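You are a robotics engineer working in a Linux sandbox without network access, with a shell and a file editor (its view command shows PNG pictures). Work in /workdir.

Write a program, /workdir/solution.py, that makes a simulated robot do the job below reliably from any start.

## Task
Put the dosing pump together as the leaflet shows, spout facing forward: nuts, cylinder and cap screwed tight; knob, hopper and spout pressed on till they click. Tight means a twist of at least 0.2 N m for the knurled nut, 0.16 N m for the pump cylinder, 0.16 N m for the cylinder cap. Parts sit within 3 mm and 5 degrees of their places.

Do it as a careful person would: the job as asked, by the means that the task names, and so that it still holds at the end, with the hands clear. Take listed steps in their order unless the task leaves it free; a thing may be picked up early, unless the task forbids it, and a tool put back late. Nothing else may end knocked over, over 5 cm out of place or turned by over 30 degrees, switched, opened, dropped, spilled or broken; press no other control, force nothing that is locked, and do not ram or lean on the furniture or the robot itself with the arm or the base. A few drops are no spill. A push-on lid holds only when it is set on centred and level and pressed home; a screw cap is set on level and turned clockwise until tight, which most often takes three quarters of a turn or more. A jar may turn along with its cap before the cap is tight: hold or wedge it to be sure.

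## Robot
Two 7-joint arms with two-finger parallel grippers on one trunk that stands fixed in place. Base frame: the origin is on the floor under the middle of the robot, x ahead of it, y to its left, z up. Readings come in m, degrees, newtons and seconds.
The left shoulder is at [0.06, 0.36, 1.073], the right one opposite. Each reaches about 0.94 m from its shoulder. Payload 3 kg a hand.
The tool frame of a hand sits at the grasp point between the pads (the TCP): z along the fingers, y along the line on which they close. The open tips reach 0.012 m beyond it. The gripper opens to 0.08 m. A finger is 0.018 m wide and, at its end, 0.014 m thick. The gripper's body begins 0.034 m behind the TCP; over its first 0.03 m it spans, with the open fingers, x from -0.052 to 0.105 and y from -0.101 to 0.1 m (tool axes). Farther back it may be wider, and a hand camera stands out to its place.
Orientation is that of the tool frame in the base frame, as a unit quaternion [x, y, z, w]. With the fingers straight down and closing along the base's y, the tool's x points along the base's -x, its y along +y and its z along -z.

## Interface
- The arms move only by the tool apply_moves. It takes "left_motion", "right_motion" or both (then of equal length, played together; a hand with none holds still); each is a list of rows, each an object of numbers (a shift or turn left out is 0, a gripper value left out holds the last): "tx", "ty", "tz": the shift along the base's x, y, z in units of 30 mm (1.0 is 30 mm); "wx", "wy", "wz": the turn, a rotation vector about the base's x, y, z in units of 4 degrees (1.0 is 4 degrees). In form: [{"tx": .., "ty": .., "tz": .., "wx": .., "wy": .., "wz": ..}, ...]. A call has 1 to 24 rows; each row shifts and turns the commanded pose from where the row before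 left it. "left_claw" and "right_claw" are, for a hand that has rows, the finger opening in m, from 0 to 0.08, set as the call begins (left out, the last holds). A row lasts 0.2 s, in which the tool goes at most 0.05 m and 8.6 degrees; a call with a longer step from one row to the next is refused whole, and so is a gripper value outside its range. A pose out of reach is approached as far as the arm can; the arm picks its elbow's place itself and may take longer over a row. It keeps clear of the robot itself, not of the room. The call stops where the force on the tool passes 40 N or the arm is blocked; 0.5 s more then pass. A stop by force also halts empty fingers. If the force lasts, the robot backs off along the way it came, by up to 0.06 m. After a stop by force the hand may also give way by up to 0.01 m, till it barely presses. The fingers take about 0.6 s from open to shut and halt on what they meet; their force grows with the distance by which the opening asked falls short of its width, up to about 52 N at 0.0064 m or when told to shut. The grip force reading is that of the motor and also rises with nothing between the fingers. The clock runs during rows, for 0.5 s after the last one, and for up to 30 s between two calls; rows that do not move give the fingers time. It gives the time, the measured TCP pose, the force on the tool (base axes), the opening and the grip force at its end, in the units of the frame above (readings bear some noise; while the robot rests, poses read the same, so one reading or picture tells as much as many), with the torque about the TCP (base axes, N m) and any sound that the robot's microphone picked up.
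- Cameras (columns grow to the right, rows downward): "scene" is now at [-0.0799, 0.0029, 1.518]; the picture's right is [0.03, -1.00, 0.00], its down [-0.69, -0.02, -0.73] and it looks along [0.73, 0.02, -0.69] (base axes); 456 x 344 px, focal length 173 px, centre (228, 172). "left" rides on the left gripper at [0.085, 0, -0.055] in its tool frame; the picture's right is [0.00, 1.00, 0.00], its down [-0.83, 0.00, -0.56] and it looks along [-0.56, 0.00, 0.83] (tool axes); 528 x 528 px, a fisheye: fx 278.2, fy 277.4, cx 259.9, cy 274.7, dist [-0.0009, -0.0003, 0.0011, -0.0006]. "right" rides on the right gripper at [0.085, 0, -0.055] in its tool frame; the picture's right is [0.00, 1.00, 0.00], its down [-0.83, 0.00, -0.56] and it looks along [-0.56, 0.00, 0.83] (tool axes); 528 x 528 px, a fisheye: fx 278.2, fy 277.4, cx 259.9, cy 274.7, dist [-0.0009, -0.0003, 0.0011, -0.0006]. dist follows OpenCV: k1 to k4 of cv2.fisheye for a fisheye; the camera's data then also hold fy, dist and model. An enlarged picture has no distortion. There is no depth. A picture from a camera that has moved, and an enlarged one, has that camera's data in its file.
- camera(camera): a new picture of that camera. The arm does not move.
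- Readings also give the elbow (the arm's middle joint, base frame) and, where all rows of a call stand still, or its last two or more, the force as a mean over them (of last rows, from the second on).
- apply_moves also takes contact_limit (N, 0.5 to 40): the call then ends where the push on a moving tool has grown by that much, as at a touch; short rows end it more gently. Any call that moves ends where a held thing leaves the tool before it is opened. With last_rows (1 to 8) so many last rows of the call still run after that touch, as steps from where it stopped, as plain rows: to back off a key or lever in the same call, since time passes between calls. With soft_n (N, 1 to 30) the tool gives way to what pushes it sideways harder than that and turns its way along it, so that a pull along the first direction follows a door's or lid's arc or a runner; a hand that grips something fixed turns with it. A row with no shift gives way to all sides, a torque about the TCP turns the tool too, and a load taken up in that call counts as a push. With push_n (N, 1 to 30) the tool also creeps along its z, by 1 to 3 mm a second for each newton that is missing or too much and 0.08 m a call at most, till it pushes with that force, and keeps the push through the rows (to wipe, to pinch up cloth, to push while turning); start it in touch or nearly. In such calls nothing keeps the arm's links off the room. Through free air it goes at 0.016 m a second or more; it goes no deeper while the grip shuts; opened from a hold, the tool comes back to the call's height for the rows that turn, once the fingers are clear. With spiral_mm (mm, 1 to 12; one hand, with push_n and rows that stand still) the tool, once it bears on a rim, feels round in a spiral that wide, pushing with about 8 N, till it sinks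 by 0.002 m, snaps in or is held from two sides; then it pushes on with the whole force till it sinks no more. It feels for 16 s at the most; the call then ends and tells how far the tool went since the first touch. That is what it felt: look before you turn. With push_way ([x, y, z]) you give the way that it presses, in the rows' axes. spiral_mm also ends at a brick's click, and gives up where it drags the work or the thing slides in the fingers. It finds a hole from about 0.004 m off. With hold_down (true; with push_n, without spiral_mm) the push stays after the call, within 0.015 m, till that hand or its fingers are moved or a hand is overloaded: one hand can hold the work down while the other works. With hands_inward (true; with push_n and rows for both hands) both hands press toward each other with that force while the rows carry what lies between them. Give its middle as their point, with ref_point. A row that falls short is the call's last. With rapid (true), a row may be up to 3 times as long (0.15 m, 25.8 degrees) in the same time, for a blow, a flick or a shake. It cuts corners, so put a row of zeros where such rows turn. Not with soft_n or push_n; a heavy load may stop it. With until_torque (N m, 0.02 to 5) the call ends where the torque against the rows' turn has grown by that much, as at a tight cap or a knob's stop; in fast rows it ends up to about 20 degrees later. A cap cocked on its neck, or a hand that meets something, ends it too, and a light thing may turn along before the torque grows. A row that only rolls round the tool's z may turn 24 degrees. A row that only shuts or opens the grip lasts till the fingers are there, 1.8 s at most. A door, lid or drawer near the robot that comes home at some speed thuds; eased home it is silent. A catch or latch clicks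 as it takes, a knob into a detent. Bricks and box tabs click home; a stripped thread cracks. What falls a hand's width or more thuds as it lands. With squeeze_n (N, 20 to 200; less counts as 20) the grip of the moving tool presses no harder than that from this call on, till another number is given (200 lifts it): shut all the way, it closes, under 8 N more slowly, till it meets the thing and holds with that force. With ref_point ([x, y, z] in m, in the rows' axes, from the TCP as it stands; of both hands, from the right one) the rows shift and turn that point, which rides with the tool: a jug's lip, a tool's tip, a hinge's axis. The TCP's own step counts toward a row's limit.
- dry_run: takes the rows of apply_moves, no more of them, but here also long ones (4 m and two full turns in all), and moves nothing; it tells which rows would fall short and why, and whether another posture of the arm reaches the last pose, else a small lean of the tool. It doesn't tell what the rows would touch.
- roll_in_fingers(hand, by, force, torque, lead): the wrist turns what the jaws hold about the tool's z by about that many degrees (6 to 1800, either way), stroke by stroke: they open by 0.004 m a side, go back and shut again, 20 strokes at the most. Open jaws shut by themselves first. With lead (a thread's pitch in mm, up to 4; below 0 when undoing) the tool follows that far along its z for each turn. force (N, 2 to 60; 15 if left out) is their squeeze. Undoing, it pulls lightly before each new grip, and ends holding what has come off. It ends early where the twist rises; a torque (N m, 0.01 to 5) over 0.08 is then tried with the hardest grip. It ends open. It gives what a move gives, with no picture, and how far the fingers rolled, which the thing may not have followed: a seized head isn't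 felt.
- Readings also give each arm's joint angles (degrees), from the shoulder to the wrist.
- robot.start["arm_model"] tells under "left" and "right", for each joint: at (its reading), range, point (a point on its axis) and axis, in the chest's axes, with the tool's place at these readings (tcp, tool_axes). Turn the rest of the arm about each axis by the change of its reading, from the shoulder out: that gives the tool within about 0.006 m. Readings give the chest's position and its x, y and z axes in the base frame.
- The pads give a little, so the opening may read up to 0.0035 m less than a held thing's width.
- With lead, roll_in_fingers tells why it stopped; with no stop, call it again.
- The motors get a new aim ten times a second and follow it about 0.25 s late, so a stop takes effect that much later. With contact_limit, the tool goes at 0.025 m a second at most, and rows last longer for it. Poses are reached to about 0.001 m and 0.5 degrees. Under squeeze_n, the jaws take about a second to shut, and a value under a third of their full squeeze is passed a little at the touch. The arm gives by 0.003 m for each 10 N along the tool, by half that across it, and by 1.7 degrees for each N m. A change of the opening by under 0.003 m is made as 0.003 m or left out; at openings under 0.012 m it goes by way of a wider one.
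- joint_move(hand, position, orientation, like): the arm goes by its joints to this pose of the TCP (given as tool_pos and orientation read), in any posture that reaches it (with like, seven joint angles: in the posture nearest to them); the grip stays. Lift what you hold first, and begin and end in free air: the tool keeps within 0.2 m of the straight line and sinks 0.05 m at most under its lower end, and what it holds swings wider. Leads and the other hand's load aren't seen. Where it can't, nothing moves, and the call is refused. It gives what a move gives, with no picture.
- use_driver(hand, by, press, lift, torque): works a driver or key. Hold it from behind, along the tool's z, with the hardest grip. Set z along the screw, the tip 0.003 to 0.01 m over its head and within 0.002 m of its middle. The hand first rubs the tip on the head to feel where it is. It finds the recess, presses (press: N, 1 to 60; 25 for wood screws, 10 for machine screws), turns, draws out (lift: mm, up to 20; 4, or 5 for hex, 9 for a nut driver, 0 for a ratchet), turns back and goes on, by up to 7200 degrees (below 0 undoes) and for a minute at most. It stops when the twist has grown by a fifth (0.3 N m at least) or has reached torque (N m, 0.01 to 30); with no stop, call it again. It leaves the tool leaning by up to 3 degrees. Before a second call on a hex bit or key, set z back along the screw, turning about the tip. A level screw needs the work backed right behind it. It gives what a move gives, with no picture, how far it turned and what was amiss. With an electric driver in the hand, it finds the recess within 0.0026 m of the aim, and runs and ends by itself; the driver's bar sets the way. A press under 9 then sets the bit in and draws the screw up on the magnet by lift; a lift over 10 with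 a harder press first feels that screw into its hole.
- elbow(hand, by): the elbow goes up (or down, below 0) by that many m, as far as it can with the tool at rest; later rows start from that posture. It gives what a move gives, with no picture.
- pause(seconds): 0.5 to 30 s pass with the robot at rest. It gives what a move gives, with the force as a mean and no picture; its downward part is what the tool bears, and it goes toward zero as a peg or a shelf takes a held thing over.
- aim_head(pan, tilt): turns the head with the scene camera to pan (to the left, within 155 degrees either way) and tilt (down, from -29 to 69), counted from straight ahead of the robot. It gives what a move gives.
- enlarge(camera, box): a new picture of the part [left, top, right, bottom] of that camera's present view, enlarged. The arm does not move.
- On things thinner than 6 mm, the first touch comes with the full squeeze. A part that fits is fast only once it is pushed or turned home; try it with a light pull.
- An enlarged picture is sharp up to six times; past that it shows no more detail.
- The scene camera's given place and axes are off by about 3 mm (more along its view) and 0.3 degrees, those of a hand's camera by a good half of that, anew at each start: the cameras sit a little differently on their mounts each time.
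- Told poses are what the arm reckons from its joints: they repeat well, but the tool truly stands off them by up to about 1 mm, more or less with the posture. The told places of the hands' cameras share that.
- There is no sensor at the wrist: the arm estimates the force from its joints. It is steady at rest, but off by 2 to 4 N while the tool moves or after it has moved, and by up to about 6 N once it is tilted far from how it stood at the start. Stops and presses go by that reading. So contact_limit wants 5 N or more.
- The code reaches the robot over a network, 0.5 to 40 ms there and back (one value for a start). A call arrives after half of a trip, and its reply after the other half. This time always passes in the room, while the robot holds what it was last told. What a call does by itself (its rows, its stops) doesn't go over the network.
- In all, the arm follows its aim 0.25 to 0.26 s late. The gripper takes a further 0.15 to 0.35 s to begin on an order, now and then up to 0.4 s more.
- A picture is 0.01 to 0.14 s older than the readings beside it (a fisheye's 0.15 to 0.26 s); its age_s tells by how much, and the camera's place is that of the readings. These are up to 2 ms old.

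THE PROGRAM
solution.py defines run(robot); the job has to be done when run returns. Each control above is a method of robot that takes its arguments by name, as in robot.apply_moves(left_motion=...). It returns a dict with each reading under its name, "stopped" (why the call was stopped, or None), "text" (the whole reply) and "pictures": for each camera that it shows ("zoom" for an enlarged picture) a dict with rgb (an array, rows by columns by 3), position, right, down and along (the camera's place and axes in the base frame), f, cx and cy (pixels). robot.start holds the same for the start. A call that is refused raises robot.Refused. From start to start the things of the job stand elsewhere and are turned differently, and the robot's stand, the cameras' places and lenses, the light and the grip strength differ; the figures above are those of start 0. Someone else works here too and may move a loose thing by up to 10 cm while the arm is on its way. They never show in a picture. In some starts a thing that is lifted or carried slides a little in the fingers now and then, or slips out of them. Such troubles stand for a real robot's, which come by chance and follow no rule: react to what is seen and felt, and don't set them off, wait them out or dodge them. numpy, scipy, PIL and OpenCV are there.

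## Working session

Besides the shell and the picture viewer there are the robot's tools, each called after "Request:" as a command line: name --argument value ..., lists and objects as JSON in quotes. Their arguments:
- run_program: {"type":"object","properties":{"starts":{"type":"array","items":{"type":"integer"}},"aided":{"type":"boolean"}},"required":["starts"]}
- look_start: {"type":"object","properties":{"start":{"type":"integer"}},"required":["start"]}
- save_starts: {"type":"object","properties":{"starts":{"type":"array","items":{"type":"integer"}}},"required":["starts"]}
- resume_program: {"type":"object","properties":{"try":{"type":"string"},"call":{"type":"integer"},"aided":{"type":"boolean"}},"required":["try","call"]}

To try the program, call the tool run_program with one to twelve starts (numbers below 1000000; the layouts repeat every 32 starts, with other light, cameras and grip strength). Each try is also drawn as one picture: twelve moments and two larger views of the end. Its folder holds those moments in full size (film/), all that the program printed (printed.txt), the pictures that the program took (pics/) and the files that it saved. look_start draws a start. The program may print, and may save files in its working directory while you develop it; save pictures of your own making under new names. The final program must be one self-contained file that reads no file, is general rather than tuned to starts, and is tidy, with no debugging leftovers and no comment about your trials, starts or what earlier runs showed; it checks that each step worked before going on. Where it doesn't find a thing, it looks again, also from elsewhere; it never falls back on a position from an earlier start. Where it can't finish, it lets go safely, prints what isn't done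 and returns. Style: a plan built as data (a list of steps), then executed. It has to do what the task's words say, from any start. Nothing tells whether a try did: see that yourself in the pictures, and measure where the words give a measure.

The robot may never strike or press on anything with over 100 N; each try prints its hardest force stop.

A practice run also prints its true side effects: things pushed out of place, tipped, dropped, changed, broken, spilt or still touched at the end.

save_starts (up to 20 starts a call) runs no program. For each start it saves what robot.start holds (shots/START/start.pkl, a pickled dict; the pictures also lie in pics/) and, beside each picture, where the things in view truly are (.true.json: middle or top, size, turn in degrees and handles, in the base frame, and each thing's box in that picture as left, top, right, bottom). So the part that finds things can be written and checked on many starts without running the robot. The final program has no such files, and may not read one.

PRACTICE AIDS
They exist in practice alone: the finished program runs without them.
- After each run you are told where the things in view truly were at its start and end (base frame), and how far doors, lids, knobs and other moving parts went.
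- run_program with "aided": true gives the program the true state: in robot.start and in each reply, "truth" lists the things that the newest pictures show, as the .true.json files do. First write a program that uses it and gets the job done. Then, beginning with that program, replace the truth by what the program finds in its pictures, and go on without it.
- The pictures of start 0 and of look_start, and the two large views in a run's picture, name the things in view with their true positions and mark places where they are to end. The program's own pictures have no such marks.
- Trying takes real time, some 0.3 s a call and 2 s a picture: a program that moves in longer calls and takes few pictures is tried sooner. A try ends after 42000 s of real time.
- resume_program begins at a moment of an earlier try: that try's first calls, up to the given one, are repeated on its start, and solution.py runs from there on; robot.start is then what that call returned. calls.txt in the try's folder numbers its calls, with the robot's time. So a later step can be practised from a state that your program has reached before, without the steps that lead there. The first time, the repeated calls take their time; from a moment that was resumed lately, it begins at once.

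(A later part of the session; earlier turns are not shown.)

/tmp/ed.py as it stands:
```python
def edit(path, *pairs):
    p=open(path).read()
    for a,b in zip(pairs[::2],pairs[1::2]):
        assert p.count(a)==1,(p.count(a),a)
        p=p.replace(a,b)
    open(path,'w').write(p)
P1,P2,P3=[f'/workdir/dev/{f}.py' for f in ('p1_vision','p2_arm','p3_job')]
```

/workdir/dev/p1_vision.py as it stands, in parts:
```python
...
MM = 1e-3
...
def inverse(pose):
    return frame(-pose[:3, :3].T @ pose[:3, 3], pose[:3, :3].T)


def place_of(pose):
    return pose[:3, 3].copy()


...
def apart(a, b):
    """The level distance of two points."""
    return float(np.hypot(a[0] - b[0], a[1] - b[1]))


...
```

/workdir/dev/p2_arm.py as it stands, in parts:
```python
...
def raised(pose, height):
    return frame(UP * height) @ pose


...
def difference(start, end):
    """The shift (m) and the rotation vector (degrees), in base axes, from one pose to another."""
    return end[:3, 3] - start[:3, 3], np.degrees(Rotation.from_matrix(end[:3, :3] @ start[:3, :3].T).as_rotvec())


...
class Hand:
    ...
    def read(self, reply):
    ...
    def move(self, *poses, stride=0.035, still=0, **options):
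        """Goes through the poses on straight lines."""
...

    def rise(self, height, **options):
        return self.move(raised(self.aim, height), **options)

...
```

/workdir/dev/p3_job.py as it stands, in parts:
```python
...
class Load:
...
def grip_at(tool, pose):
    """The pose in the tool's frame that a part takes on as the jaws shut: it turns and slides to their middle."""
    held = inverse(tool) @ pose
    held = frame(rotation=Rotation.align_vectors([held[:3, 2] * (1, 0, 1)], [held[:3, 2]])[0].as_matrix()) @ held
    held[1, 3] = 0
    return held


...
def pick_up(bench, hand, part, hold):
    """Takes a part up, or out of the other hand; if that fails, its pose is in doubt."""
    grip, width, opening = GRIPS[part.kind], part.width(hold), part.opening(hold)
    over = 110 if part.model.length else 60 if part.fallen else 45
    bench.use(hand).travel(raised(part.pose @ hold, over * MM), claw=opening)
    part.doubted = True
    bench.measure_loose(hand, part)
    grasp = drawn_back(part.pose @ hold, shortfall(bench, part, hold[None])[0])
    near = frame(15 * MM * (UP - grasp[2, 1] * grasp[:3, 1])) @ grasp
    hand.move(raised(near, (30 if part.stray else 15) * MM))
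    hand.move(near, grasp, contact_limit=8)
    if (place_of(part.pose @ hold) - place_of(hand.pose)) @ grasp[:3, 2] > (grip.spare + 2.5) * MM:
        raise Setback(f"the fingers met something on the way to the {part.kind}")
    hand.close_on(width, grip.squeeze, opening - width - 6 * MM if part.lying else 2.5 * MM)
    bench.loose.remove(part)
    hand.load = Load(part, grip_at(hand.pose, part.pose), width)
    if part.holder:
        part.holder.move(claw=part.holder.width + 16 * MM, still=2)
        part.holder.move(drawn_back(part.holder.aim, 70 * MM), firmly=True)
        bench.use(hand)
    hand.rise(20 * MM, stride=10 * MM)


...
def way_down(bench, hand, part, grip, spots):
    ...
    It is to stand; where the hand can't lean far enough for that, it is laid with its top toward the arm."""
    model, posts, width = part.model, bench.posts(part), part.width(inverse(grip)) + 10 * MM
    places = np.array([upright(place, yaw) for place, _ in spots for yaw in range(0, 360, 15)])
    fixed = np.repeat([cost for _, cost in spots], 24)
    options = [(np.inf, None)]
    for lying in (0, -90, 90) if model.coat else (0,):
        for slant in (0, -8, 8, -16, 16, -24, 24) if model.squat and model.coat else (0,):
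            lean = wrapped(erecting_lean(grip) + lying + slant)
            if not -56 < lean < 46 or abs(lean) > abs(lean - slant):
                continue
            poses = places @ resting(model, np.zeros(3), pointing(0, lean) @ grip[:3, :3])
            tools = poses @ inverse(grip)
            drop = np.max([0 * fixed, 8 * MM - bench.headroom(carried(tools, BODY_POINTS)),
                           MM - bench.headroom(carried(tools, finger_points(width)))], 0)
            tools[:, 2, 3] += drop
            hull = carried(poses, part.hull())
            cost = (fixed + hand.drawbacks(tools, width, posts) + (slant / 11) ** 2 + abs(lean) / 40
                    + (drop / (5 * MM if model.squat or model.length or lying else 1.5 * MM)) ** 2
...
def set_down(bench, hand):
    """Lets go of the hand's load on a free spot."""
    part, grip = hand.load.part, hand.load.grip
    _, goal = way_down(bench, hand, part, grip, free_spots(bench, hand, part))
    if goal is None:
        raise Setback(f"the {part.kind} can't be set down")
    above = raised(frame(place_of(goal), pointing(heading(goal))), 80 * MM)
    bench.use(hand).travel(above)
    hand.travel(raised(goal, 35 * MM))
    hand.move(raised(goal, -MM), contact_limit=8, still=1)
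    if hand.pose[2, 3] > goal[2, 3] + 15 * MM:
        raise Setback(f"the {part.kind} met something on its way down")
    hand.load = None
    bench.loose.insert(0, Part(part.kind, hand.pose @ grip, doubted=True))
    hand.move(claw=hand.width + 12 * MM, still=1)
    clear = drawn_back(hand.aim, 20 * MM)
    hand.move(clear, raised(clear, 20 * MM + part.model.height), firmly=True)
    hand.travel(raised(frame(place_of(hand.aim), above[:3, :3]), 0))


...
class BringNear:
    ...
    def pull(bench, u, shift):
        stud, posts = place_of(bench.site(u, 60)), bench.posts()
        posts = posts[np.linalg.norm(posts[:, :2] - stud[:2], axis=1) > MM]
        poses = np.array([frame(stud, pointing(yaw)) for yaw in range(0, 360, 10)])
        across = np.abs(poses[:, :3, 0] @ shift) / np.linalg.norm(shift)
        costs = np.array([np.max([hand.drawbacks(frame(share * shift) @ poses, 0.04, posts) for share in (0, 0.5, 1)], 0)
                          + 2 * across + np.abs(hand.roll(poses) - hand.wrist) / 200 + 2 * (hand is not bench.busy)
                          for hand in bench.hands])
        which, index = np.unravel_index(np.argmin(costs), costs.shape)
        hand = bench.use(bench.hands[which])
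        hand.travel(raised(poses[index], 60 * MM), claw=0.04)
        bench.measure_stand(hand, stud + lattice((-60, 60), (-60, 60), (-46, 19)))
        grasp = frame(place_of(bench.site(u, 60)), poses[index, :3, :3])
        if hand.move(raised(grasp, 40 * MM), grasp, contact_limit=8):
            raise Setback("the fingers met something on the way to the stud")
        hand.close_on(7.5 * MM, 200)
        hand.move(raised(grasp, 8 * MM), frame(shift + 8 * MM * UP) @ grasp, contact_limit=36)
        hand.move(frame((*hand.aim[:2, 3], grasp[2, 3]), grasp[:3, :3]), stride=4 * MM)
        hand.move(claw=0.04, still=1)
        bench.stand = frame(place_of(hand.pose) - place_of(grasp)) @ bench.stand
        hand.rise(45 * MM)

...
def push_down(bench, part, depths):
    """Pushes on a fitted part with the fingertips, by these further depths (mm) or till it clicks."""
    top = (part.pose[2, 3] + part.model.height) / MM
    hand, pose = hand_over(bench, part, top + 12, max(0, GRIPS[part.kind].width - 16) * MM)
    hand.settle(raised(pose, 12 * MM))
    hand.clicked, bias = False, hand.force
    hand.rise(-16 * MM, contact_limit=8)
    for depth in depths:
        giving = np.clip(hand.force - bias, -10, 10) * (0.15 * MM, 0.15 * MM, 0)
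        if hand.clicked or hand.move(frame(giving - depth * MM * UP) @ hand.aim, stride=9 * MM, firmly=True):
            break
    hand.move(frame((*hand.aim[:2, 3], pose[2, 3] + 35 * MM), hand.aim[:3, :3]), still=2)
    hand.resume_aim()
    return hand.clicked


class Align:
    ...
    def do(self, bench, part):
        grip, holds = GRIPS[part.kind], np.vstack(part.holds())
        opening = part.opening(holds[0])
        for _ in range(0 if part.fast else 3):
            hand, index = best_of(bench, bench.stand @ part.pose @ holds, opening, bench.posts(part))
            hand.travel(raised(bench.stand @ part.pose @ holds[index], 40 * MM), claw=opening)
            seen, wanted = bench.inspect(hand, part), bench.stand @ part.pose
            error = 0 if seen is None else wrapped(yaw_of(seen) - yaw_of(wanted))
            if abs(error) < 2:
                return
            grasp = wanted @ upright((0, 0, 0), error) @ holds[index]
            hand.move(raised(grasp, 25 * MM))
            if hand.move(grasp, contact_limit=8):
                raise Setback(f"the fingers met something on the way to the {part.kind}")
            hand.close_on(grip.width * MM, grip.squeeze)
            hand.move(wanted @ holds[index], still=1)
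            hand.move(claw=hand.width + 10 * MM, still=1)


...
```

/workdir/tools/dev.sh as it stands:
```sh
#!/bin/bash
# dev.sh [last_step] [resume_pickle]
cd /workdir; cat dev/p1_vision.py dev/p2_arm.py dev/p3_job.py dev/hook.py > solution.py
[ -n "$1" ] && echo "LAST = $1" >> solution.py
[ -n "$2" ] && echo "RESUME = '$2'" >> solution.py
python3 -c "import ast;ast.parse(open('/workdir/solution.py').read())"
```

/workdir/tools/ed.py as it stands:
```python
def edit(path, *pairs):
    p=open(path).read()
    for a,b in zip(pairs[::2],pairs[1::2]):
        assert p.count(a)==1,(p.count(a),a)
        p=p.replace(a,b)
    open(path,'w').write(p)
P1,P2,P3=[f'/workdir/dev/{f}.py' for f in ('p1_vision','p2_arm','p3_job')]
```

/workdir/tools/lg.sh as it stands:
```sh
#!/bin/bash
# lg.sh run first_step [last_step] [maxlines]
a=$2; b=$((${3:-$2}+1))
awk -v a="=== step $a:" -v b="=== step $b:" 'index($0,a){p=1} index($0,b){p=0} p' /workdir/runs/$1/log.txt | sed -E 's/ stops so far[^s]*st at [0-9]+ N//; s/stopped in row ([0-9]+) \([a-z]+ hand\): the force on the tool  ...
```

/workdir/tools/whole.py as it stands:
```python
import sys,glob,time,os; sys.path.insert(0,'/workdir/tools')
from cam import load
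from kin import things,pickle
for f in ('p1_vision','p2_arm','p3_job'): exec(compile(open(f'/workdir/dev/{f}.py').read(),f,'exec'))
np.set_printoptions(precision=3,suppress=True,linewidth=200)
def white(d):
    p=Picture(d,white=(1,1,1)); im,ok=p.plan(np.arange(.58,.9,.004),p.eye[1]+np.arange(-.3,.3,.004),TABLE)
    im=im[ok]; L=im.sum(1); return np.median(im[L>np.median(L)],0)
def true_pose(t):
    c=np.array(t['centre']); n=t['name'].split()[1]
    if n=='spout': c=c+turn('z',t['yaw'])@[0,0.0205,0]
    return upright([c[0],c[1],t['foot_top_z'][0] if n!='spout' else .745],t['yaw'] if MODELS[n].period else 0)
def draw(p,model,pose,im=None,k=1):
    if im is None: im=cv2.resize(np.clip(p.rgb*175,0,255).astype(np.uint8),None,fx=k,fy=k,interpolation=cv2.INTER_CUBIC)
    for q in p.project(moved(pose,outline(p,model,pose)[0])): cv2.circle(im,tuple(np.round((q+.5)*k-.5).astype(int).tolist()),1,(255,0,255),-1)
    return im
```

```bash
cd /workdir && cat > /tmp/e.py <<'E'
exec(open('/workdir/tools/ed.py').read())
edit(P2,'''    def rise(self, height, **options):''','''    def feel(self, *poses, **options):
        """Goes through the poses till it touches; a stop at the very start may be mere friction in the arm."""
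        start = place_of(self.pose)
        stopped = self.move(*poses, contact_limit=8, **options)
        if stopped and apart(start, place_of(self.pose)) < 5 * MM and start[2] - self.pose[2, 3] < 5 * MM:
            stopped = self.move(*poses, contact_limit=15, **options)
        return stopped

    def rise(self, height, **options):''')
edit(P3,'''    hand.move(near, grasp, contact_limit=8)
''','''    hand.feel(near, grasp)
''','''    hand.move(raised(goal, -MM), contact_limit=8, still=1)''','''    hand.feel(raised(goal, -MM), still=1)''',
'''        if hand.move(raised(grasp, 40 * MM), grasp, contact_limit=8):''','''        if hand.feel(raised(grasp, 40 * MM), grasp):''',
'''    hand.rise(-16 * MM, contact_limit=8)''','''    hand.feel(raised(hand.aim, -16 * MM))''',
'''            if hand.move(grasp, contact_limit=8):''','''            if hand.feel(grasp):''')
E
python3 /tmp/e.py; grep -n "^def apart" -A3 dev/p1_vision.py; for r in 041_start1 041_start6 041_start11; do grep -n "Setback" runs/$r/log.txt | cut -c1-170; done
```

```text
68:def apart(a, b):
69-    """The level distance of two points."""
70-    return float(np.hypot(a[0] - b[0], a[1] - b[1]))
71-
161:[  98  145.6] >>> Setback in setting the cylinder in, screwing it tight: FORCED DROP
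299:[ 195  398.1] >>> Setback in setting the piston in: FORCED DROP
336:[ 226  467.0] >>> Setback in setting the piston in: the piston didn't go in
457:[ 313  626.1] >>> Setback in setting the hopper in on the IN side, pressing it on: FORCED DROP
511:[ 354  696.2] >>> Setback in setting the spout in on the OUT side, turning it to face forward, pressing it on: FORCED DROP
83:[  52   99.2] >>> Setback in setting the block in: stopped in row 3 (left hand): the held thing left the tool; the commanded pose is now the measured one
85:[  53   99.5] >>> Setback in setting the block in: stopped in row 1 (left hand): the held thing left the tool; the commanded pose is now the measured one
215:[ 141  223.6] >>> Setback in setting the cylinder in, screwing it tight: FORCED DROP
249:[ 165  301.2] >>> Setback in setting the cylinder in, screwing it tight: stopped in row 2 (left hand): the held thing left the tool; the commanded pose is now the mea
317:[ 217  420.7] >>> Setback in setting the piston in: stopped in row 3 (right hand): the held thing left the tool; the commanded pose is now the measured one
431:[ 299  563.1] >>> Setback in setting the hopper in on the IN side, pressing it on: FORCED DROP
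512:[ 361  697.9] >>> Setback in setting the spout in on the OUT side, turning it to face forward, pressing it on: FORCED DROP
161:[  98  136.9] >>> Setback in setting the cylinder in, screwing it tight: FORCED DROP
217:[ 141  235.9] >>> Setback in setting the piston in: FORCED DROP
251:[ 159  299.7] >>> Setback in setting the piston in: the hopper is not where it was
435:[ 290  567.4] >>> Setback in setting the hopper in on the IN side, pressing it on: FORCED DROP
516:[ 351  701.1] >>> Setback in setting the spout in on the OUT side, turning it to face forward, pressing it on: FORCED DROP
```

```bash
cd /workdir && cat > /tmp/e.py <<'E'
exec(open('/workdir/tools/ed.py').read())
edit(P2,'''        start = place_of(self.pose)
        stopped = self.move(*poses, contact_limit=8, **options)
        if stopped and apart(start, place_of(self.pose)) < 5 * MM and start[2] - self.pose[2, 3] < 5 * MM:
''','''        start = self.pose
        stopped = self.move(*poses, contact_limit=8, **options)
        if stopped and np.linalg.norm(difference(start, self.pose)[0]) < 5 * MM:
''')
E
python3 /tmp/e.py; W=165 tools/lg.sh 041_start1 12 12 400 | awk '$1>=205 && $1<=240 || $2>=205 && $2<=240' | head -50; echo; W=165 tools/lg.sh 041_start6 2 2 400 | awk '$1>=48 && $1<=58 || $2>=48 && $2<=58'; echo;  W=165 tools/lg.sh 041_start11 12 12 400 | awk '$1>=150 && $1<=162 || $2>=150 && $2<=162'
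```

```text
p64 205 fit piston sup 0.87 col 0.81 m 116 at [739.0,-310.9,745.2] yaw -0.3 tilt 0.1 shift [1.4,-1.0,0.0] | err [1.9,0.1] z 0.2 yaw 0.0
205 R r1 dt0.8  [738.4,-311.4,875.6] y-30 l-0 q7 6 F [0.2,0.8,-0.3] T-0.11 w21.0
206 R r2 dt2.3 cl: 8 [738.7,-311.0,830.0] y-30 l-0 q7 5 F [-0.4,1.2,0.8] T0.13 w21.0
207 R r2 dt1.9 sq: 30,claw: 0.0 [738.7,-311.0,830.0] y-30 l-0 q7 5 F [-0.3,1.1,1.1] T0.12 w10.0
208 R r3 dt1.8  [738.5,-311.5,850.3] y-30 l-0 q7 5 F [-0.3,-0.1,0.3] T-0.25 w5.8
209 R r18 dt4.1  [695.1,34.1,983.0] y3 l-0 q7 10 F [0.3,0.4,-1.1] T0.01 w6.2
p65 210 fit piston sup 0.56 col 1.00 m 79 at [693.6,34.2,888.2] yaw 32.8 tilt 0.2 shift [-1.6,0.1,-0.0] | err [-0.5,1.0] z 11.2 yaw 0.0
p66 212 fit stand sup 0.80 col 0.79 m 468 at [697.2,36.9,740.5] yaw 108.3 tilt 0.0 shift [1.6,2.7,0.5] | err [1.2,1.9] z 0.5 yaw 0.3
212 R r2 dt1.8  [698.5,36.6,972.0] y3 l-0 q7 10 F [0.8,-1.1,0.1] T0.01 w6.2
213 R r3 dt3.2 cl: 9 [699.3,37.7,918.0] y3 l-0 q7 9 F [0.1,0.0,0.3] T0.00 w6.2 STOP-contact r2
214 R r1 dt0.8 cl: 25 [699.3,37.6,918.0] y3 l-0 q7 9 F [-0.1,0.1,0.0] T0.01 w6.2
215 R r22 dt4.9 cl: 25 [698.9,37.0,917.8] y3 l-0 q7 9 F [-1.8,1.4,7.5] T-0.13 w6.2
216 R r2 dt1.0 cl: 9 [699.1,37.3,917.8] y3 l-0 q7 9 F [-0.3,0.6,1.1] T0.03 w6.2 STOP-contact r2
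217 R r1 dt0.7 cl: 25 [699.9,38.0,917.9] y3 l-0 q7 9 F [-0.4,0.5,0.7] T0.00 w6.2
218 R r22 dt4.9 cl: 25 [699.7,37.6,917.8] y3 l-0 q7 8 F [-1.6,-0.7,7.8] T-0.11 w6.2
219 R r2 dt1.1 cl: 9 [700.4,37.7,917.9] y3 l-0 q7 8 F [-1.0,-1.2,0.6] T-0.08 w6.2 STOP-contact r2
220 R r1 dt0.7 cl: 25 [699.4,37.9,918.0] y3 l0 q7 8 F [-0.2,-1.5,0.1] T0.00 w6.2
221 R r22 dt4.9 cl: 25 [699.3,37.6,917.8] y3 l-0 q7 8 F [-1.8,0.0,8.1] T-0.03 w6.2
222 R r2 dt1.1 cl: 9 [699.9,37.8,917.9] y3 l-1 q7 8 F [-0.9,-0.6,1.4] T-0.05 w6.2 STOP-contact r2
223 R r1 dt0.7 cl: 25 [699.7,37.9,917.9] y3 l-0 q7 8 F [-1.1,-0.1,-1.5] T-0.08 w6.2
224 R r22 dt4.9 cl: 25 [699.9,37.4,917.9] y3 l-0 q7 8 F [-2.2,-1.0,6.8] T-0.05 w6.2
225 R r2 dt1.1 cl: 9 [700.4,37.5,917.9] y3 l-0 q7 8 F [-1.0,-0.2,1.1] T-0.03 w6.2 STOP-contact r2
226 R r2 dt2.8 cl: 25 [700.3,37.9,975.7] y3 l-0 q7 9 F [-0.2,-0.1,-1.7] T-0.24 w6.2
226 >>> Setback in setting the piston in: the piston didnt go in
227 R r3 dt1.1 claw: 0.0 [700.3,38.0,975.4] y3 l-0 q7 9 F [-0.2,0.0,-1.8] T-0.23 w6.2
228 R r3 dt2.1 cl: 20 [700.2,37.9,1004.7] y3 l-0 q7 10 F [0.1,-0.9,-2.3] T-0.17 w6.2
228 set down piston
229 R r13 dt3.3  [733.6,-240.7,919.0] y0 l0 q7 -17 F [-0.4,0.2,-0.8] T0.01 w6.2
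230 R r6 dt1.7  [733.8,-240.1,873.9] y0 l-0 q7 -18 F [-0.7,-1.4,-1.1] T0.08 w6.2
231 R r3 dt1.9 cl: 8 [734.3,-240.5,850.8] y0 l-0 q7 -18 F [-1.0,-0.8,0.9] T0.10 w6.2 STOP-contact r2
232 R r1 dt1.1 claw: 0.0182 [734.2,-240.5,850.6] y0 l-0 q7 -18 F [-1.1,-0.1,0.1] T0.09 w18.1
233 R r5 dt1.5  [733.9,-240.3,990.4] y0 l-0 q7 -15 F [0.6,-0.4,-1.9] T-0.19 w18.1
234 R r5 dt1.6  [733.8,-240.6,990.7] y0 l0 q7 -15 F [0.8,0.2,-1.8] T-0.21 w18.1
234 is down [733.0,-240.0,756.0]
235 R r8 dt2.1 claw: 0.08 [732.4,-240.0,889.9] y30 l0 q7 -46 F [0.2,0.0,1.2] T0.05 w80.0
237 R r23 dt5.2 claw: 0.08 [732.7,-240.0,890.0] y180 l0 q7 -188 F [-1.0,-0.2,-0.2] T-0.09 w80.0
p68 238 fit stray piston x2 m [97,-8,-9] sup 0.81 col 0.69 mid [730.0,-240.0,796.0] tilt 0 | err [2.0,1.0,1.0] tilt 0 cpu 8.5
238 plan mount piston tilt 0 cost 2.0
239 R r11 dt11.7 claw: 0.0213 [729.1,-239.5,875.3] y120 l0 q7 -133 F [0.2,1.1,0.0] T-0.04 w21.1

p19 49 fit block sup 0.95 col 1.00 m 399 at [717.0,476.8,744.5] yaw 175.6 tilt 0.0 shift [0.2,-0.4,-0.3] | err [1.0,-0.2] z -0.5 yaw -0.4
49 L r3 dt1.3  [716.8,476.6,799.0] y-4 l-10 q7 -14 F [1.0,2.2,-0.7] T-0.02 w63.7
50 L r2 dt1.7 cl: 8 [716.5,476.7,769.3] y-4 l-10 q7 -14 F [0.1,1.0,0.7] T-0.06 w63.7
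51 L r2 dt1.9 sq: 200,claw: 0.0 [716.4,476.7,769.0] y-4 l-10 q7 -14 F [0.2,0.1,2.5] T-0.24 w48.1
52 L r3 dt1.5  [716.1,477.0,788.9] y-4 l-10 q7 -14 F [0.5,1.1,-0.2] T0.01 w36.7 stopped in row 3 (left hand): the held thing left the tool
52 >>> Setback in setting the block in: stopped in row 3 (left hand): the held thing left the tool
53 L r3 dt0.3 claw: 0.0 [716.6,477.0,789.1] y-4 l-10 q7 -14 F [0.2,0.0,-0.5] T-0.09 w0.0 stopped in row 1 (left hand): the held thing left the tool
53 >>> Setback in setting the block in: stopped in row 1 (left hand): the held thing left the tool
54 L r3 dt1.1 claw: 0.0 [716.5,477.0,789.0] y-4 l-10 q7 -14 F [0.2,0.0,-0.5] T-0.08 w0.0
55 L r1 dt1.2 claw: 0.012 [716.5,477.1,789.0] y-4 l-10 q7 -14 F [0.3,0.0,-0.5] T-0.08 w11.9
56 L r3 dt2.1 cl: 20 [716.2,477.2,819.5] y-4 l-10 q7 -14 F [2.1,0.4,-1.9] T-0.22 w11.9
57 L r11 dt2.8 claw: 0.08 [717.5,477.5,892.2] y45 l-0 q7 29 F [-1.2,0.5,0.6] T0.04 w79.9

p54 153 fit stray piston x1 m [104,68] sup 0.70 col 0.98 mid [808.0,-278.0,753.0] tilt 98 | err [3.0,0.0,-2.0] tilt 97 cpu 4.6
153 fit stray piston x1 m [6,-26] sup 0.37 col 0.88 mid [736.0,-40.0,774.0] tilt 67 | err [-69.0,238.0,19.0] tilt 97 cpu 3.2
153 fit stray piston x1 m [13,-18] sup 0.37 col 0.61 mid [855.0,-286.0,771.0] tilt 62 | err [50.0,-8.0,16.0] tilt 97 cpu 3.4
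153 fit stray piston x1 m [68,41] sup 0.43 col 1.00 mid [982.0,-49.0,720.0] tilt 73 | err [177.0,229.0,-35.0] tilt 97 cpu 3.7
154 R r8 dt17.2 claw: 0.08 [807.7,-278.2,889.9] y-0 l-0 q7 4 F [-2.5,-0.8,-1.0] T0.07 w79.9
156 R r23 dt5.3 claw: 0.08 [808.0,-278.2,889.6] y165 l-0 q7 -149 F [-1.6,0.7,-0.5] T0.21 w79.9
p56 157 fit stray piston x2 m [108,106,9] sup 0.68 col 0.82 mid [807.0,-278.0,754.0] tilt 97 | err [2.0,0.0,-1.0] tilt 97 cpu 8.7
157 plan mount piston tilt 97 cost inf
157 plan move piston tilt 97 at [807.0,-278.0,754.0] cost 113.1 right lean -40 heading 95 waist 60 skew 45 set_down cpu 1.0
157 plan move piston tilt 97 at [807.0,-278.0,754.0] cost 26.3 right lean -10 heading 80 waist 60 skew 30 set_down cpu 1.3
157 plan move hopper tilt 0 at [816.0,-317.0,791.0] cost 1.2 right lean -0 heading 150 waist 84 skew 0 set_down cpu 1.7
157 plan move piston tilt 97 at [807.0,-278.0,754.0] cost 113.1 right lean -40 heading 95 waist 60 skew 45 set_down cpu 0.6
157 plan move piston tilt 97 at [807.0,-278.0,754.0] cost 113.1 right lean -40 heading 95 waist 60 skew 45 set_down cpu 0.6
157 plan move piston tilt 97 at [807.0,-278.0,754.0] cost 113.1 right lean -40 heading 95 waist 60 skew 45 set_down cpu 0.8
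157 plan move piston tilt 97 at [807.0,-278.0,754.0] cost 113.1 right lean -40 heading 95 waist 60 skew 45 set_down cpu 0.6
158 R r5 dt16.7 claw: 0.0756 [816.0,-317.3,874.0] y150 l-0 q7 -138 F [-2.9,-0.8,-1.5] T0.05 w75.8
p57 159 fit hopper sup 0.31 col 1.00 m 25 at [813.6,-330.4,745.0] yaw -0.0 tilt 0.0 shift [-1.0,3.8,0.0] | err [-0.4,-4.4] z 5.0 yaw 0.0 tilt 13
159 >>> Setback in setting the piston in: the hopper is not where it was
160 R r1 dt1.3 claw: 0.08 [816.1,-317.4,873.9] y150 l-0 q7 -138 F [-3.0,-0.6,-1.4] T0.05 w79.9
161 R r3 dt2.1 cl: 20 [816.0,-317.4,904.0] y150 l-0 q7 -138 F [-2.0,-0.4,-2.0] T0.04 w79.9
162 R r8 dt2.1 claw: 0.08 [816.3,-318.1,881.4] y105 l0 q7 -96 F [-2.2,0.3,-1.2] T0.07 w79.9
```

```bash
cd /workdir && cat tools/t_drop.py; cat dev/x20.py; cat /tmp/cfg.py
```

```text
# planning test: parts in random fallen poses. usage: t_drop.py seed count [kinds]
import sys; args=sys.argv[1:]; sys.argv=['x']; __name__='m'
exec(open('/workdir/tools/t_plan2.py').read())
import copy
rng=np.random.default_rng(int(args[0])); LIMIT=12
kinds=args[2].split(',') if len(args)>2 else [k for k in GRIPS if not MODELS[k].length]
def prepared(i,kind):
    m,b=setup(i)
    for st in PLAN[:2]: st.do(b)
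    for st in PLAN[2:]:
        if st.kind==kind: return m,b,st
        p=b.find(st.kind); b.loose.remove(p); b.fitted.append(Part(st.kind,frame((st.u*MM,0,st.home*MM))))
def scatter(b,st,part):
    model=part.model; src=place_of(part.pose); dst=place_of(b.site(st.u,0)); posts=b.posts(part)
    while True:
        share=0 if rng.random()<.5 else rng.random()
        place=src+(dst-src)*share+np.r_[rng.normal(0,.04,2),0]; place[2]=b.floor(place)
        tilt=0 if model.length or not model.coat else rng.choice([0,90,180] if model.squat else [0,90,90])
        tilt={'piston':{90:85},'hopper':{90:100 if rng.random()<.5 else 72}}.get(part.kind,{}).get(tilt,tilt)
        yaw=yaw_of(part.pose)+rng.normal(0,15) if model.length else rng.uniform(0,360)
        q=Part(part.kind,resting(model,place,turn('ZYZ',(yaw,tilt,rng.choice([9,171]) if tilt else 0))),stray=True)
        hull=moved(q.pose,q.hull()); low=hull[hull[:,2]<hull[:,2].min()+.004]
        be,ab=beside_and_above(hull,posts)
        if place[0]>b.front+.03 and place[0]<.9 and not ((be<0)&(ab<0)).any() and (model.length or b.headroom(low)>-.003-.002*(tilt>0)):
            if model.length: q.pose[2,3]-=min(0,b.headroom(hull))
            return q
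for n in range(int(args[1])):
    i=int(rng.integers(32)); kind=kinds[n%len(kinds)]
    m,b,st=prepared(i,kind); part=b.find(kind); q=scatter(b,st,part); b.loose[b.loose.index(part)]=q
    where='tray' if b.in_tray(place_of(q.pose)) else 'stand' if b.floor(place_of(q.pose))>TABLE else 'table'
    head=f'{n} s{i} {kind} t{tilt_of(q.pose):.0f} {where} ({q.pose[0,3]:.2f},{q.pose[1,3]:.2f})'
    LOG.clear(); m.worst={}; m.step=''; t0=time.process_time(); m.t=0
    try: hand=st.take(b); res='ok'; st.aim(b,hand)
    except Setback as e: res=f'FAIL {e}'
    print(head,res,f't{m.t:.0f} cpu{time.process_time()-t0:.1f}',' '.join(f'{k}{v[0]:.0f}' for k,v in m.worst.items() if v[0]<{'leaf':-30,'roll':15}.get(k,5)),*LOG,flush=True)
# practice experiment: open the fingers once on the way with some of the parts, and let the program recover
_aim, _done, _rng = Mount.aim, set(), []
def _dropping_aim(self, bench, hand):
    if not _rng: _rng.append(np.random.default_rng(int(abs(bench.stand[0, 3]) * 1e6)))
    rng, key = _rng[0], (self.kind, self.u)
    if key in _done: return _aim(self, bench, hand)
    _done.add(key)
    if rng.random() > CHANCE.get(self.kind, 0): return _aim(self, bench, hand)
    play = hand.play
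    def cut(rows, **options):
        k = int(rng.integers(1, 4 if rng.random() < 0.65 else max(2, int(0.8 * len(rows)) - 2)))
        play(rows[:k])
        hand.read(hand.robot.apply_moves(**{f'{hand.side}_motion': (rows[k:k + 2] + [{}] * 2), f'{hand.side}_claw': min(0.08, hand.width + 0.016)}))
        hand.aim = hand.pose.copy()
        raise Setback('FORCED DROP')
    hand.play = cut
    try: return _aim(self, bench, hand)
    finally: del hand.play
Mount.aim = _dropping_aim
_suspects = Bench.suspects
def _few_suspects(self, kind):
    for part in _suspects(self, kind):
        yield part
def _lookouts(self, near, old=Bench.lookouts):
    for i, x in enumerate(old(self, near)):
        if i == LOOKS: return
        yield x
Bench.lookouts = _lookouts
for _s in PLAN:
    if getattr(_s, 'kind', '') == 'nut' and not SCREW_NUTS: _s.finish, _s.home, _s.slack = (), 73, 5
PLAN[:] = [s for s in PLAN if getattr(s, 'kind', '') not in SKIP]
_carry = carry_out
def carry_out(step, bench, refused):
    t = _G['t']; n = len(_SAID); ok = _carry(step, bench, refused)
    if len(_SAID) > n: _print(getattr(step, 'kind', step), 'ok' if ok else 'FAILED', f"{_G['t'] - t:.0f}s", '|'.join(_SAID[n:]))
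    if not ok and getattr(step, 'kind', '') in ('ball', 'nut', 'knob', 'hopper', 'spout'):
        try:
            bench.recover()
            if bench.busy and bench.busy.load: set_down(bench, bench.busy)
        except Setback: pass
        return True
    return ok
_SAID, ATTEMPTS = [], 6
def print(*a, **k):
    log('>>>', *a)
    if str(a[0]).startswith(('Setback', 'Giving')): _SAID.append(str(a[0]).split(': ', 1)[1][:44].replace('FORCED DROP', 'F'))
CHANCE = dict(cylinder=1, piston=1, hopper=1, spout=1); LOOKS = 4; SCREW_NUTS = False; SKIP = ('seat', 'ball', 'nut')
```

```bash
cd /workdir && cat > /tmp/e.py <<'E'
exec(open('/workdir/tools/ed.py').read())
edit(P3,'''    hand.load = Load(part, grip_at(hand.pose, part.pose), width)
''','''    askew = hand.width > width + 3 * MM
    hand.load = Load(part, inverse(hand.pose) @ part.pose if askew else grip_at(hand.pose, part.pose), hand.width)
''','''            if not -56 < lean < 46 or abs(lean) > abs(lean - slant):
''','''            if not -56 < lean < 46 or abs(lean) > abs(lean - slant) or (abs(grip[1, 2]) > 0.15 and not lying):
''')
E
python3 /tmp/e.py; (timeout 500 python3 tools/t_drop.py 1 28 seat,nut,cap,knob > /tmp/a.txt 2>&1 &); timeout 500 python3 tools/t_drop.py 2 20 ball,block,gasket,cover > /tmp/b.txt 2>&1; sleep 20; cut -c1-230 /tmp/a.txt /tmp/b.txt
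```

```text
0 s15 seat t90 table (0.65,-0.13) ok t39 cpu10.2  [mv seat t90 r l16 w22 k0 set=17]
0 s26 ball t0 tray (0.70,-0.25) ok t16 cpu0.5 
1 s8 block t0 tray (0.83,0.55) ok t32 cpu2.2  bloc:l0=23 [mv bloc t0 l l10 w24 k0 set=0]
2 s8 gasket t0 tray (0.74,0.49) ok t15 cpu0.3 
3 s4 cover t0 stand (0.67,0.26) ok t16 cpu0.3 
4 s28 ball t0 stand (0.69,-0.01) ok t12 cpu0.7 
5 s24 block t0 tray (0.73,0.52) ok t15 cpu0.3 
6 s19 gasket t0 tray (0.68,0.44) ok t14 cpu0.3 
7 s20 cover t0 tray (0.66,0.29) ok t13 cpu0.2 
8 s8 ball t0 tray (0.69,-0.07) ok t12 cpu0.6 
9 s28 block t0 stand (0.82,0.33) ok t13 cpu0.2 
10 s6 gasket t0 tray (0.77,0.33) ok t13 cpu0.1 
11 s16 cover t0 tray (0.84,0.31) ok t15 cpu0.2 
12 s7 ball t0 table (0.63,0.21) ok t12 cpu0.6 
13 s1 block t0 tray (0.77,0.45) ok t15 cpu0.2 
14 s29 gasket t0 tray (0.69,0.36) FAIL no hand gets at the gasket t0 cpu0.1  gask:l0=866 [mv gask t0 none] [mv gask t0 none]
15 s27 cover t0 stand (0.70,0.20) ok t14 cpu0.2 
16 s18 ball t0 table (0.57,-0.19) ok t16 cpu0.5 
17 s25 block t0 tray (0.80,0.41) ok t13 cpu0.2 
18 s0 gasket t0 tray (0.72,0.28) ok t14 cpu0.2 
19 s29 cover t0 tray (0.70,0.21) ok t12 cpu0.1 
```

```bash
cd /workdir && pkill -f t_drop; cat tools/t_plan2.py; cat > /tmp/h.py <<'E'
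import faulthandler,sys; faulthandler.dump_traceback_later(70,exit=True)
sys.argv=['x','1','3','seat,nut,cap,knob']
exec(open('/workdir/tools/t_drop.py').read())
E
python3 /tmp/h.py 2>&1 | tail -12
```

```text
# mock robot: checks the planning (no physics, no vision). usage: t_plan2.py [starts]; env DROP=n random fallen poses per start
exec(open('/workdir/tools/whole.py').read())
exec(open('/workdir/tools/ik.py').read().split("if __name__")[0]) if os.environ.get('IK') else None
class Mock:
    class Refused(Exception): pass
    def __init__(s,i):
        s.start=pickle.load(open(f'/workdir/shots/{i}/start.pkl','rb')); s.r={k:v for k,v in s.start.items() if k!='pictures'}; s.t=0; s.T=things(i); s.calls=0
        s.P={h:frame(s.r[h+'_tool_pos'],Rotation.from_quat(s.r[h+'_orientation']).as_matrix()) for h in ('left','right')}
        s.stand=true_pose([t for t in s.T if 'stand' in t['name']][0]); s.stud=None; s.worst={}; s.drags=[]; s.step=''; s.next_width=None
    def w(s,k,v):
        if v<s.worst.get(k,(9e9,))[0]: s.worst[k]=(v,s.step)
    def apply_moves(s,**k):
        side='left' if 'left_motion' in k else 'right'; h=getattr(s.b,side); rows=k[side+'_motion']; assert 1<=len(rows)<=24; s.calls+=1
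        if side+'_claw' in k:
            c=k[side+'_claw']
            if c==0 and s.next_width is not None: c,s.next_width=s.next_width,None
            s.stud=abs(c-7.5*MM)<1e-9
            s.r[side+'_width']=c; s.t+=.6
        for r in rows:
            v=np.array([r.get(x,0) for x in ROW_KEYS],float); sh=v[:3]*.03; ro=v[3:]*4
            assert np.linalg.norm(sh)<=.05 and (np.linalg.norm(ro)<=8.6 or (abs(ro[2])<=24.001 and not sh.any()))
            s.t+=max(.2,np.linalg.norm(sh)/.025 if 'contact_limit' in k else 0)
            P=s.P[side]
            if s.stud and np.hypot(*sh[:2])>1e-4:
                c=flat(s.stand[:2,3]); a=flat(s.stand[:2,0]); g=flat(P[:2,3]); sd=np.sign(((g-c)/a).real); w=flat(sh)/abs(flat(sh))
                e=w*np.exp(2j*np.arctan(np.tan(np.angle(a*sd/w)/2)*np.exp(-abs(flat(sh))/.2))); c=c+.093*a*sd+flat(sh)-.093*e
                s.stand=upright((c.real,c.imag,TABLE),np.degrees(np.angle(e*sd)))
            s.P[side]=P=frame(P[:3,3]+sh,Rotation.from_rotvec(np.radians(ro)).as_matrix()@P[:3,:3])
            s.w('reach',h.reach_to_spare(P)*1e3); s.w('roll',164-abs(h.roll(P)))
            posts=s.b.posts(); posts=posts[np.hypot(*(posts[:,:2]-P[:2,3]).T)>.012]
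            if len(posts) and not s.stud and not any(q.holder is h for q in s.b.loose): s.w('gap',gaps(moved(P,BODY_POINTS),posts)*1e3)
            s.w('ground',s.b.headroom(moved(P,BODY_POINTS))*1e3); s.w('arm',gaps(h.forearm(P[None]),s.b.posts())[0]*1e3-55 if not any(q.holder is h for q in s.b.loose) else 99)
        s.t+=.5
        s.r[side+'_tool_pos']=P[:3,3]; s.r[side+'_orientation']=Rotation.from_matrix(P[:3,:3]).as_quat(); s.r[side+'_joint angles']=[0]*6+[h.roll(P)*h.sign-45]
        r=dict(s.r,stopped=None,text='')
        if 'contact_limit' not in k and len(rows)==1 and -.2<rows[0].get('tz',0)<-.1 and not h.load: r['heard']='snap'
        return r
    def roll_in_fingers(s,**k): s.t+=13; return dict(s.r,stopped='torque asked for')
_close=Hand.close_on
def close_on(self,width,*a): self.robot.next_width=width; _close(self,width,*a)
Hand.close_on=close_on; Hand.calibrate=lambda s:None; Hand.view=lambda s:None
class Eye: eye=np.zeros(3)
def setup(i):
    m=Mock(i); b=m.b=Bench(m)
    b.note_front=lambda p:setattr(b,'front',FRONT[i])
    def note_tray(side,p):
        if side=='left': q=true_pose([t for t in m.T if 'gasket' in t['name']][0])
        else: q=upright(true_pose([t for t in m.T if 'knob' in t['name']][0])[:3,3],[t for t in m.T if 'spout' in t['name']][0]['yaw'])@frame((-.033,0,0))
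        q[2,3]=TABLE; b.trays[side]=q
        b.terraces += [(q, 281 * MM, 241 * MM, TABLE + 11 * MM), (q, 264 * MM, 224 * MM, TRAY)]
        return q
    b.note_tray=note_tray
    b.examine=lambda p:setattr(p,'doubted',False) or setattr(p,'stray',True)
    b.note_parts=lambda h,kinds,a:b.loose.extend(Part(t['name'].split()[1],true_pose(t)) for t in m.T if t['name'].split()[1] in kinds)
    def find_stand():
        next(b.lookouts((.75,.06) if b.stand is None else place_of(b.stand))); b.stand=m.stand.copy(); m.drags.append((*m.stand[:2,3].round(3).tolist(),round(yaw_of(m.stand))))
    b.find_stand=find_stand; b.measure_loose=b.measure_load=lambda *a,**k:None; b.measure_stand=lambda *a,**k:Eye
    b.inspect=lambda h,p:b.stand@p.pose
    return m,b
fit=lambda *a,**k:Sighting(a[2],0,0)
LOG=[]
_choose,_best_move,_pick=Mount.choose,best_move,pick_up
def choose(self,bench,part):
    c=_choose(self,bench,part)
    if c[0]>LIMIT and not part.fallen: LOG.append(f'{part.kind[:4]}:{c[1].side[0]}{lean_of(c[2]):.0f}={c[0]:.0f}' if len(c)>1 else f'{part.kind[:4]}:none')
    return c
def best_move(bench,part,posts,o=False):
    c=_best_move(bench,part,posts,o); LOG.append(f'[mv {part.kind[:4]} t{tilt_of(part.pose):.0f} '+(f'{c[1].side[0]} l{lean_of(part.pose@c[2]):.0f} w{c[2][2,3]/MM:.0f} k{abs(np.degrees(np.arcsin(c[2][2,1]))):.0f} {c[3].__name__[:3]}={c[0]:.0f}]' if c[1] else 'none]')); return c
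Mount.choose=choose; LIMIT=9
def go(i):
    m,b=setup(i); LOG.clear(); t0=time.process_time()
    for st in PLAN:
        m.step=getattr(st,'kind',type(st).__name__)[:4]
        try: st.do(b)
        except Setback as e: LOG.append(f'FAIL {m.step} {e}'); break
    print(i,f't{m.t:.0f} cpu{time.process_time()-t0:.0f} n{len(m.drags)-1}',m.drags[-1],' '.join(f'{k}{v[0]:.0f}({v[1]})' for k,v in m.worst.items()),*LOG,flush=True)
FRONT={}
for i in range(32):
    d=pickle.load(open(f'/workdir/shots/{i}/start.pkl','rb'))['pictures']['scene']; p=Picture(d,white=(1,1,1))
    im,_=p.plan(np.array([.49,.50,.535,.55,.59,.6]),np.arange(-.1,.1,.005),TABLE); v=np.median(im.sum(-1),1)
    FRONT[i]=.52 if abs(v[2:4].mean()-v[4:].mean())<abs(v[2:4].mean()-v[:2].mean()) else .57
if __name__=='__main__':
    for i in (map(int,sys.argv[1:]) if sys.argv[1:] else range(32)): go(i)
0 s15 seat t90 table (0.65,-0.13) ok t39 cpu8.1  [mv seat t90 r l16 w22 k0 set=17]
1 s13 nut t180 tray (0.67,-0.31) ok t83 cpu40.9  [mv nut t180 r l-45 w2 k0 set=23] [mv nut t114 r l-24 w16 k0 set=18] [mv nut t90 r l25 w16 k0 set=4]
2 s3 cap t90 tray (0.77,-0.14) ok t59 cpu17.8  [mv cap t90 r l0 w17 k0 set=18] [mv cap t90 r l31 w17 k0 set=2]
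```

```bash
cd /workdir; echo "CHANCE = dict(block=.4, seat=.6, ball=.5, gasket=1, cover=.4, nut=.6, cap=1, knob=1); LOOKS = 4; SCREW_NUTS = False; SKIP = ('hopper', 'spout')" > /tmp/cfg.py; tools/dev.sh; cat /tmp/cfg.py dev/x20.py >> solution.py; python3 -c "import ast;ast.parse(open('/workdir/solution.py').read())"; (nohup python3 tools/t_drop.py 1 28 seat,nut,cap,knob > /tmp/a.txt 2>&1 &)
```

```text
(no output)
```

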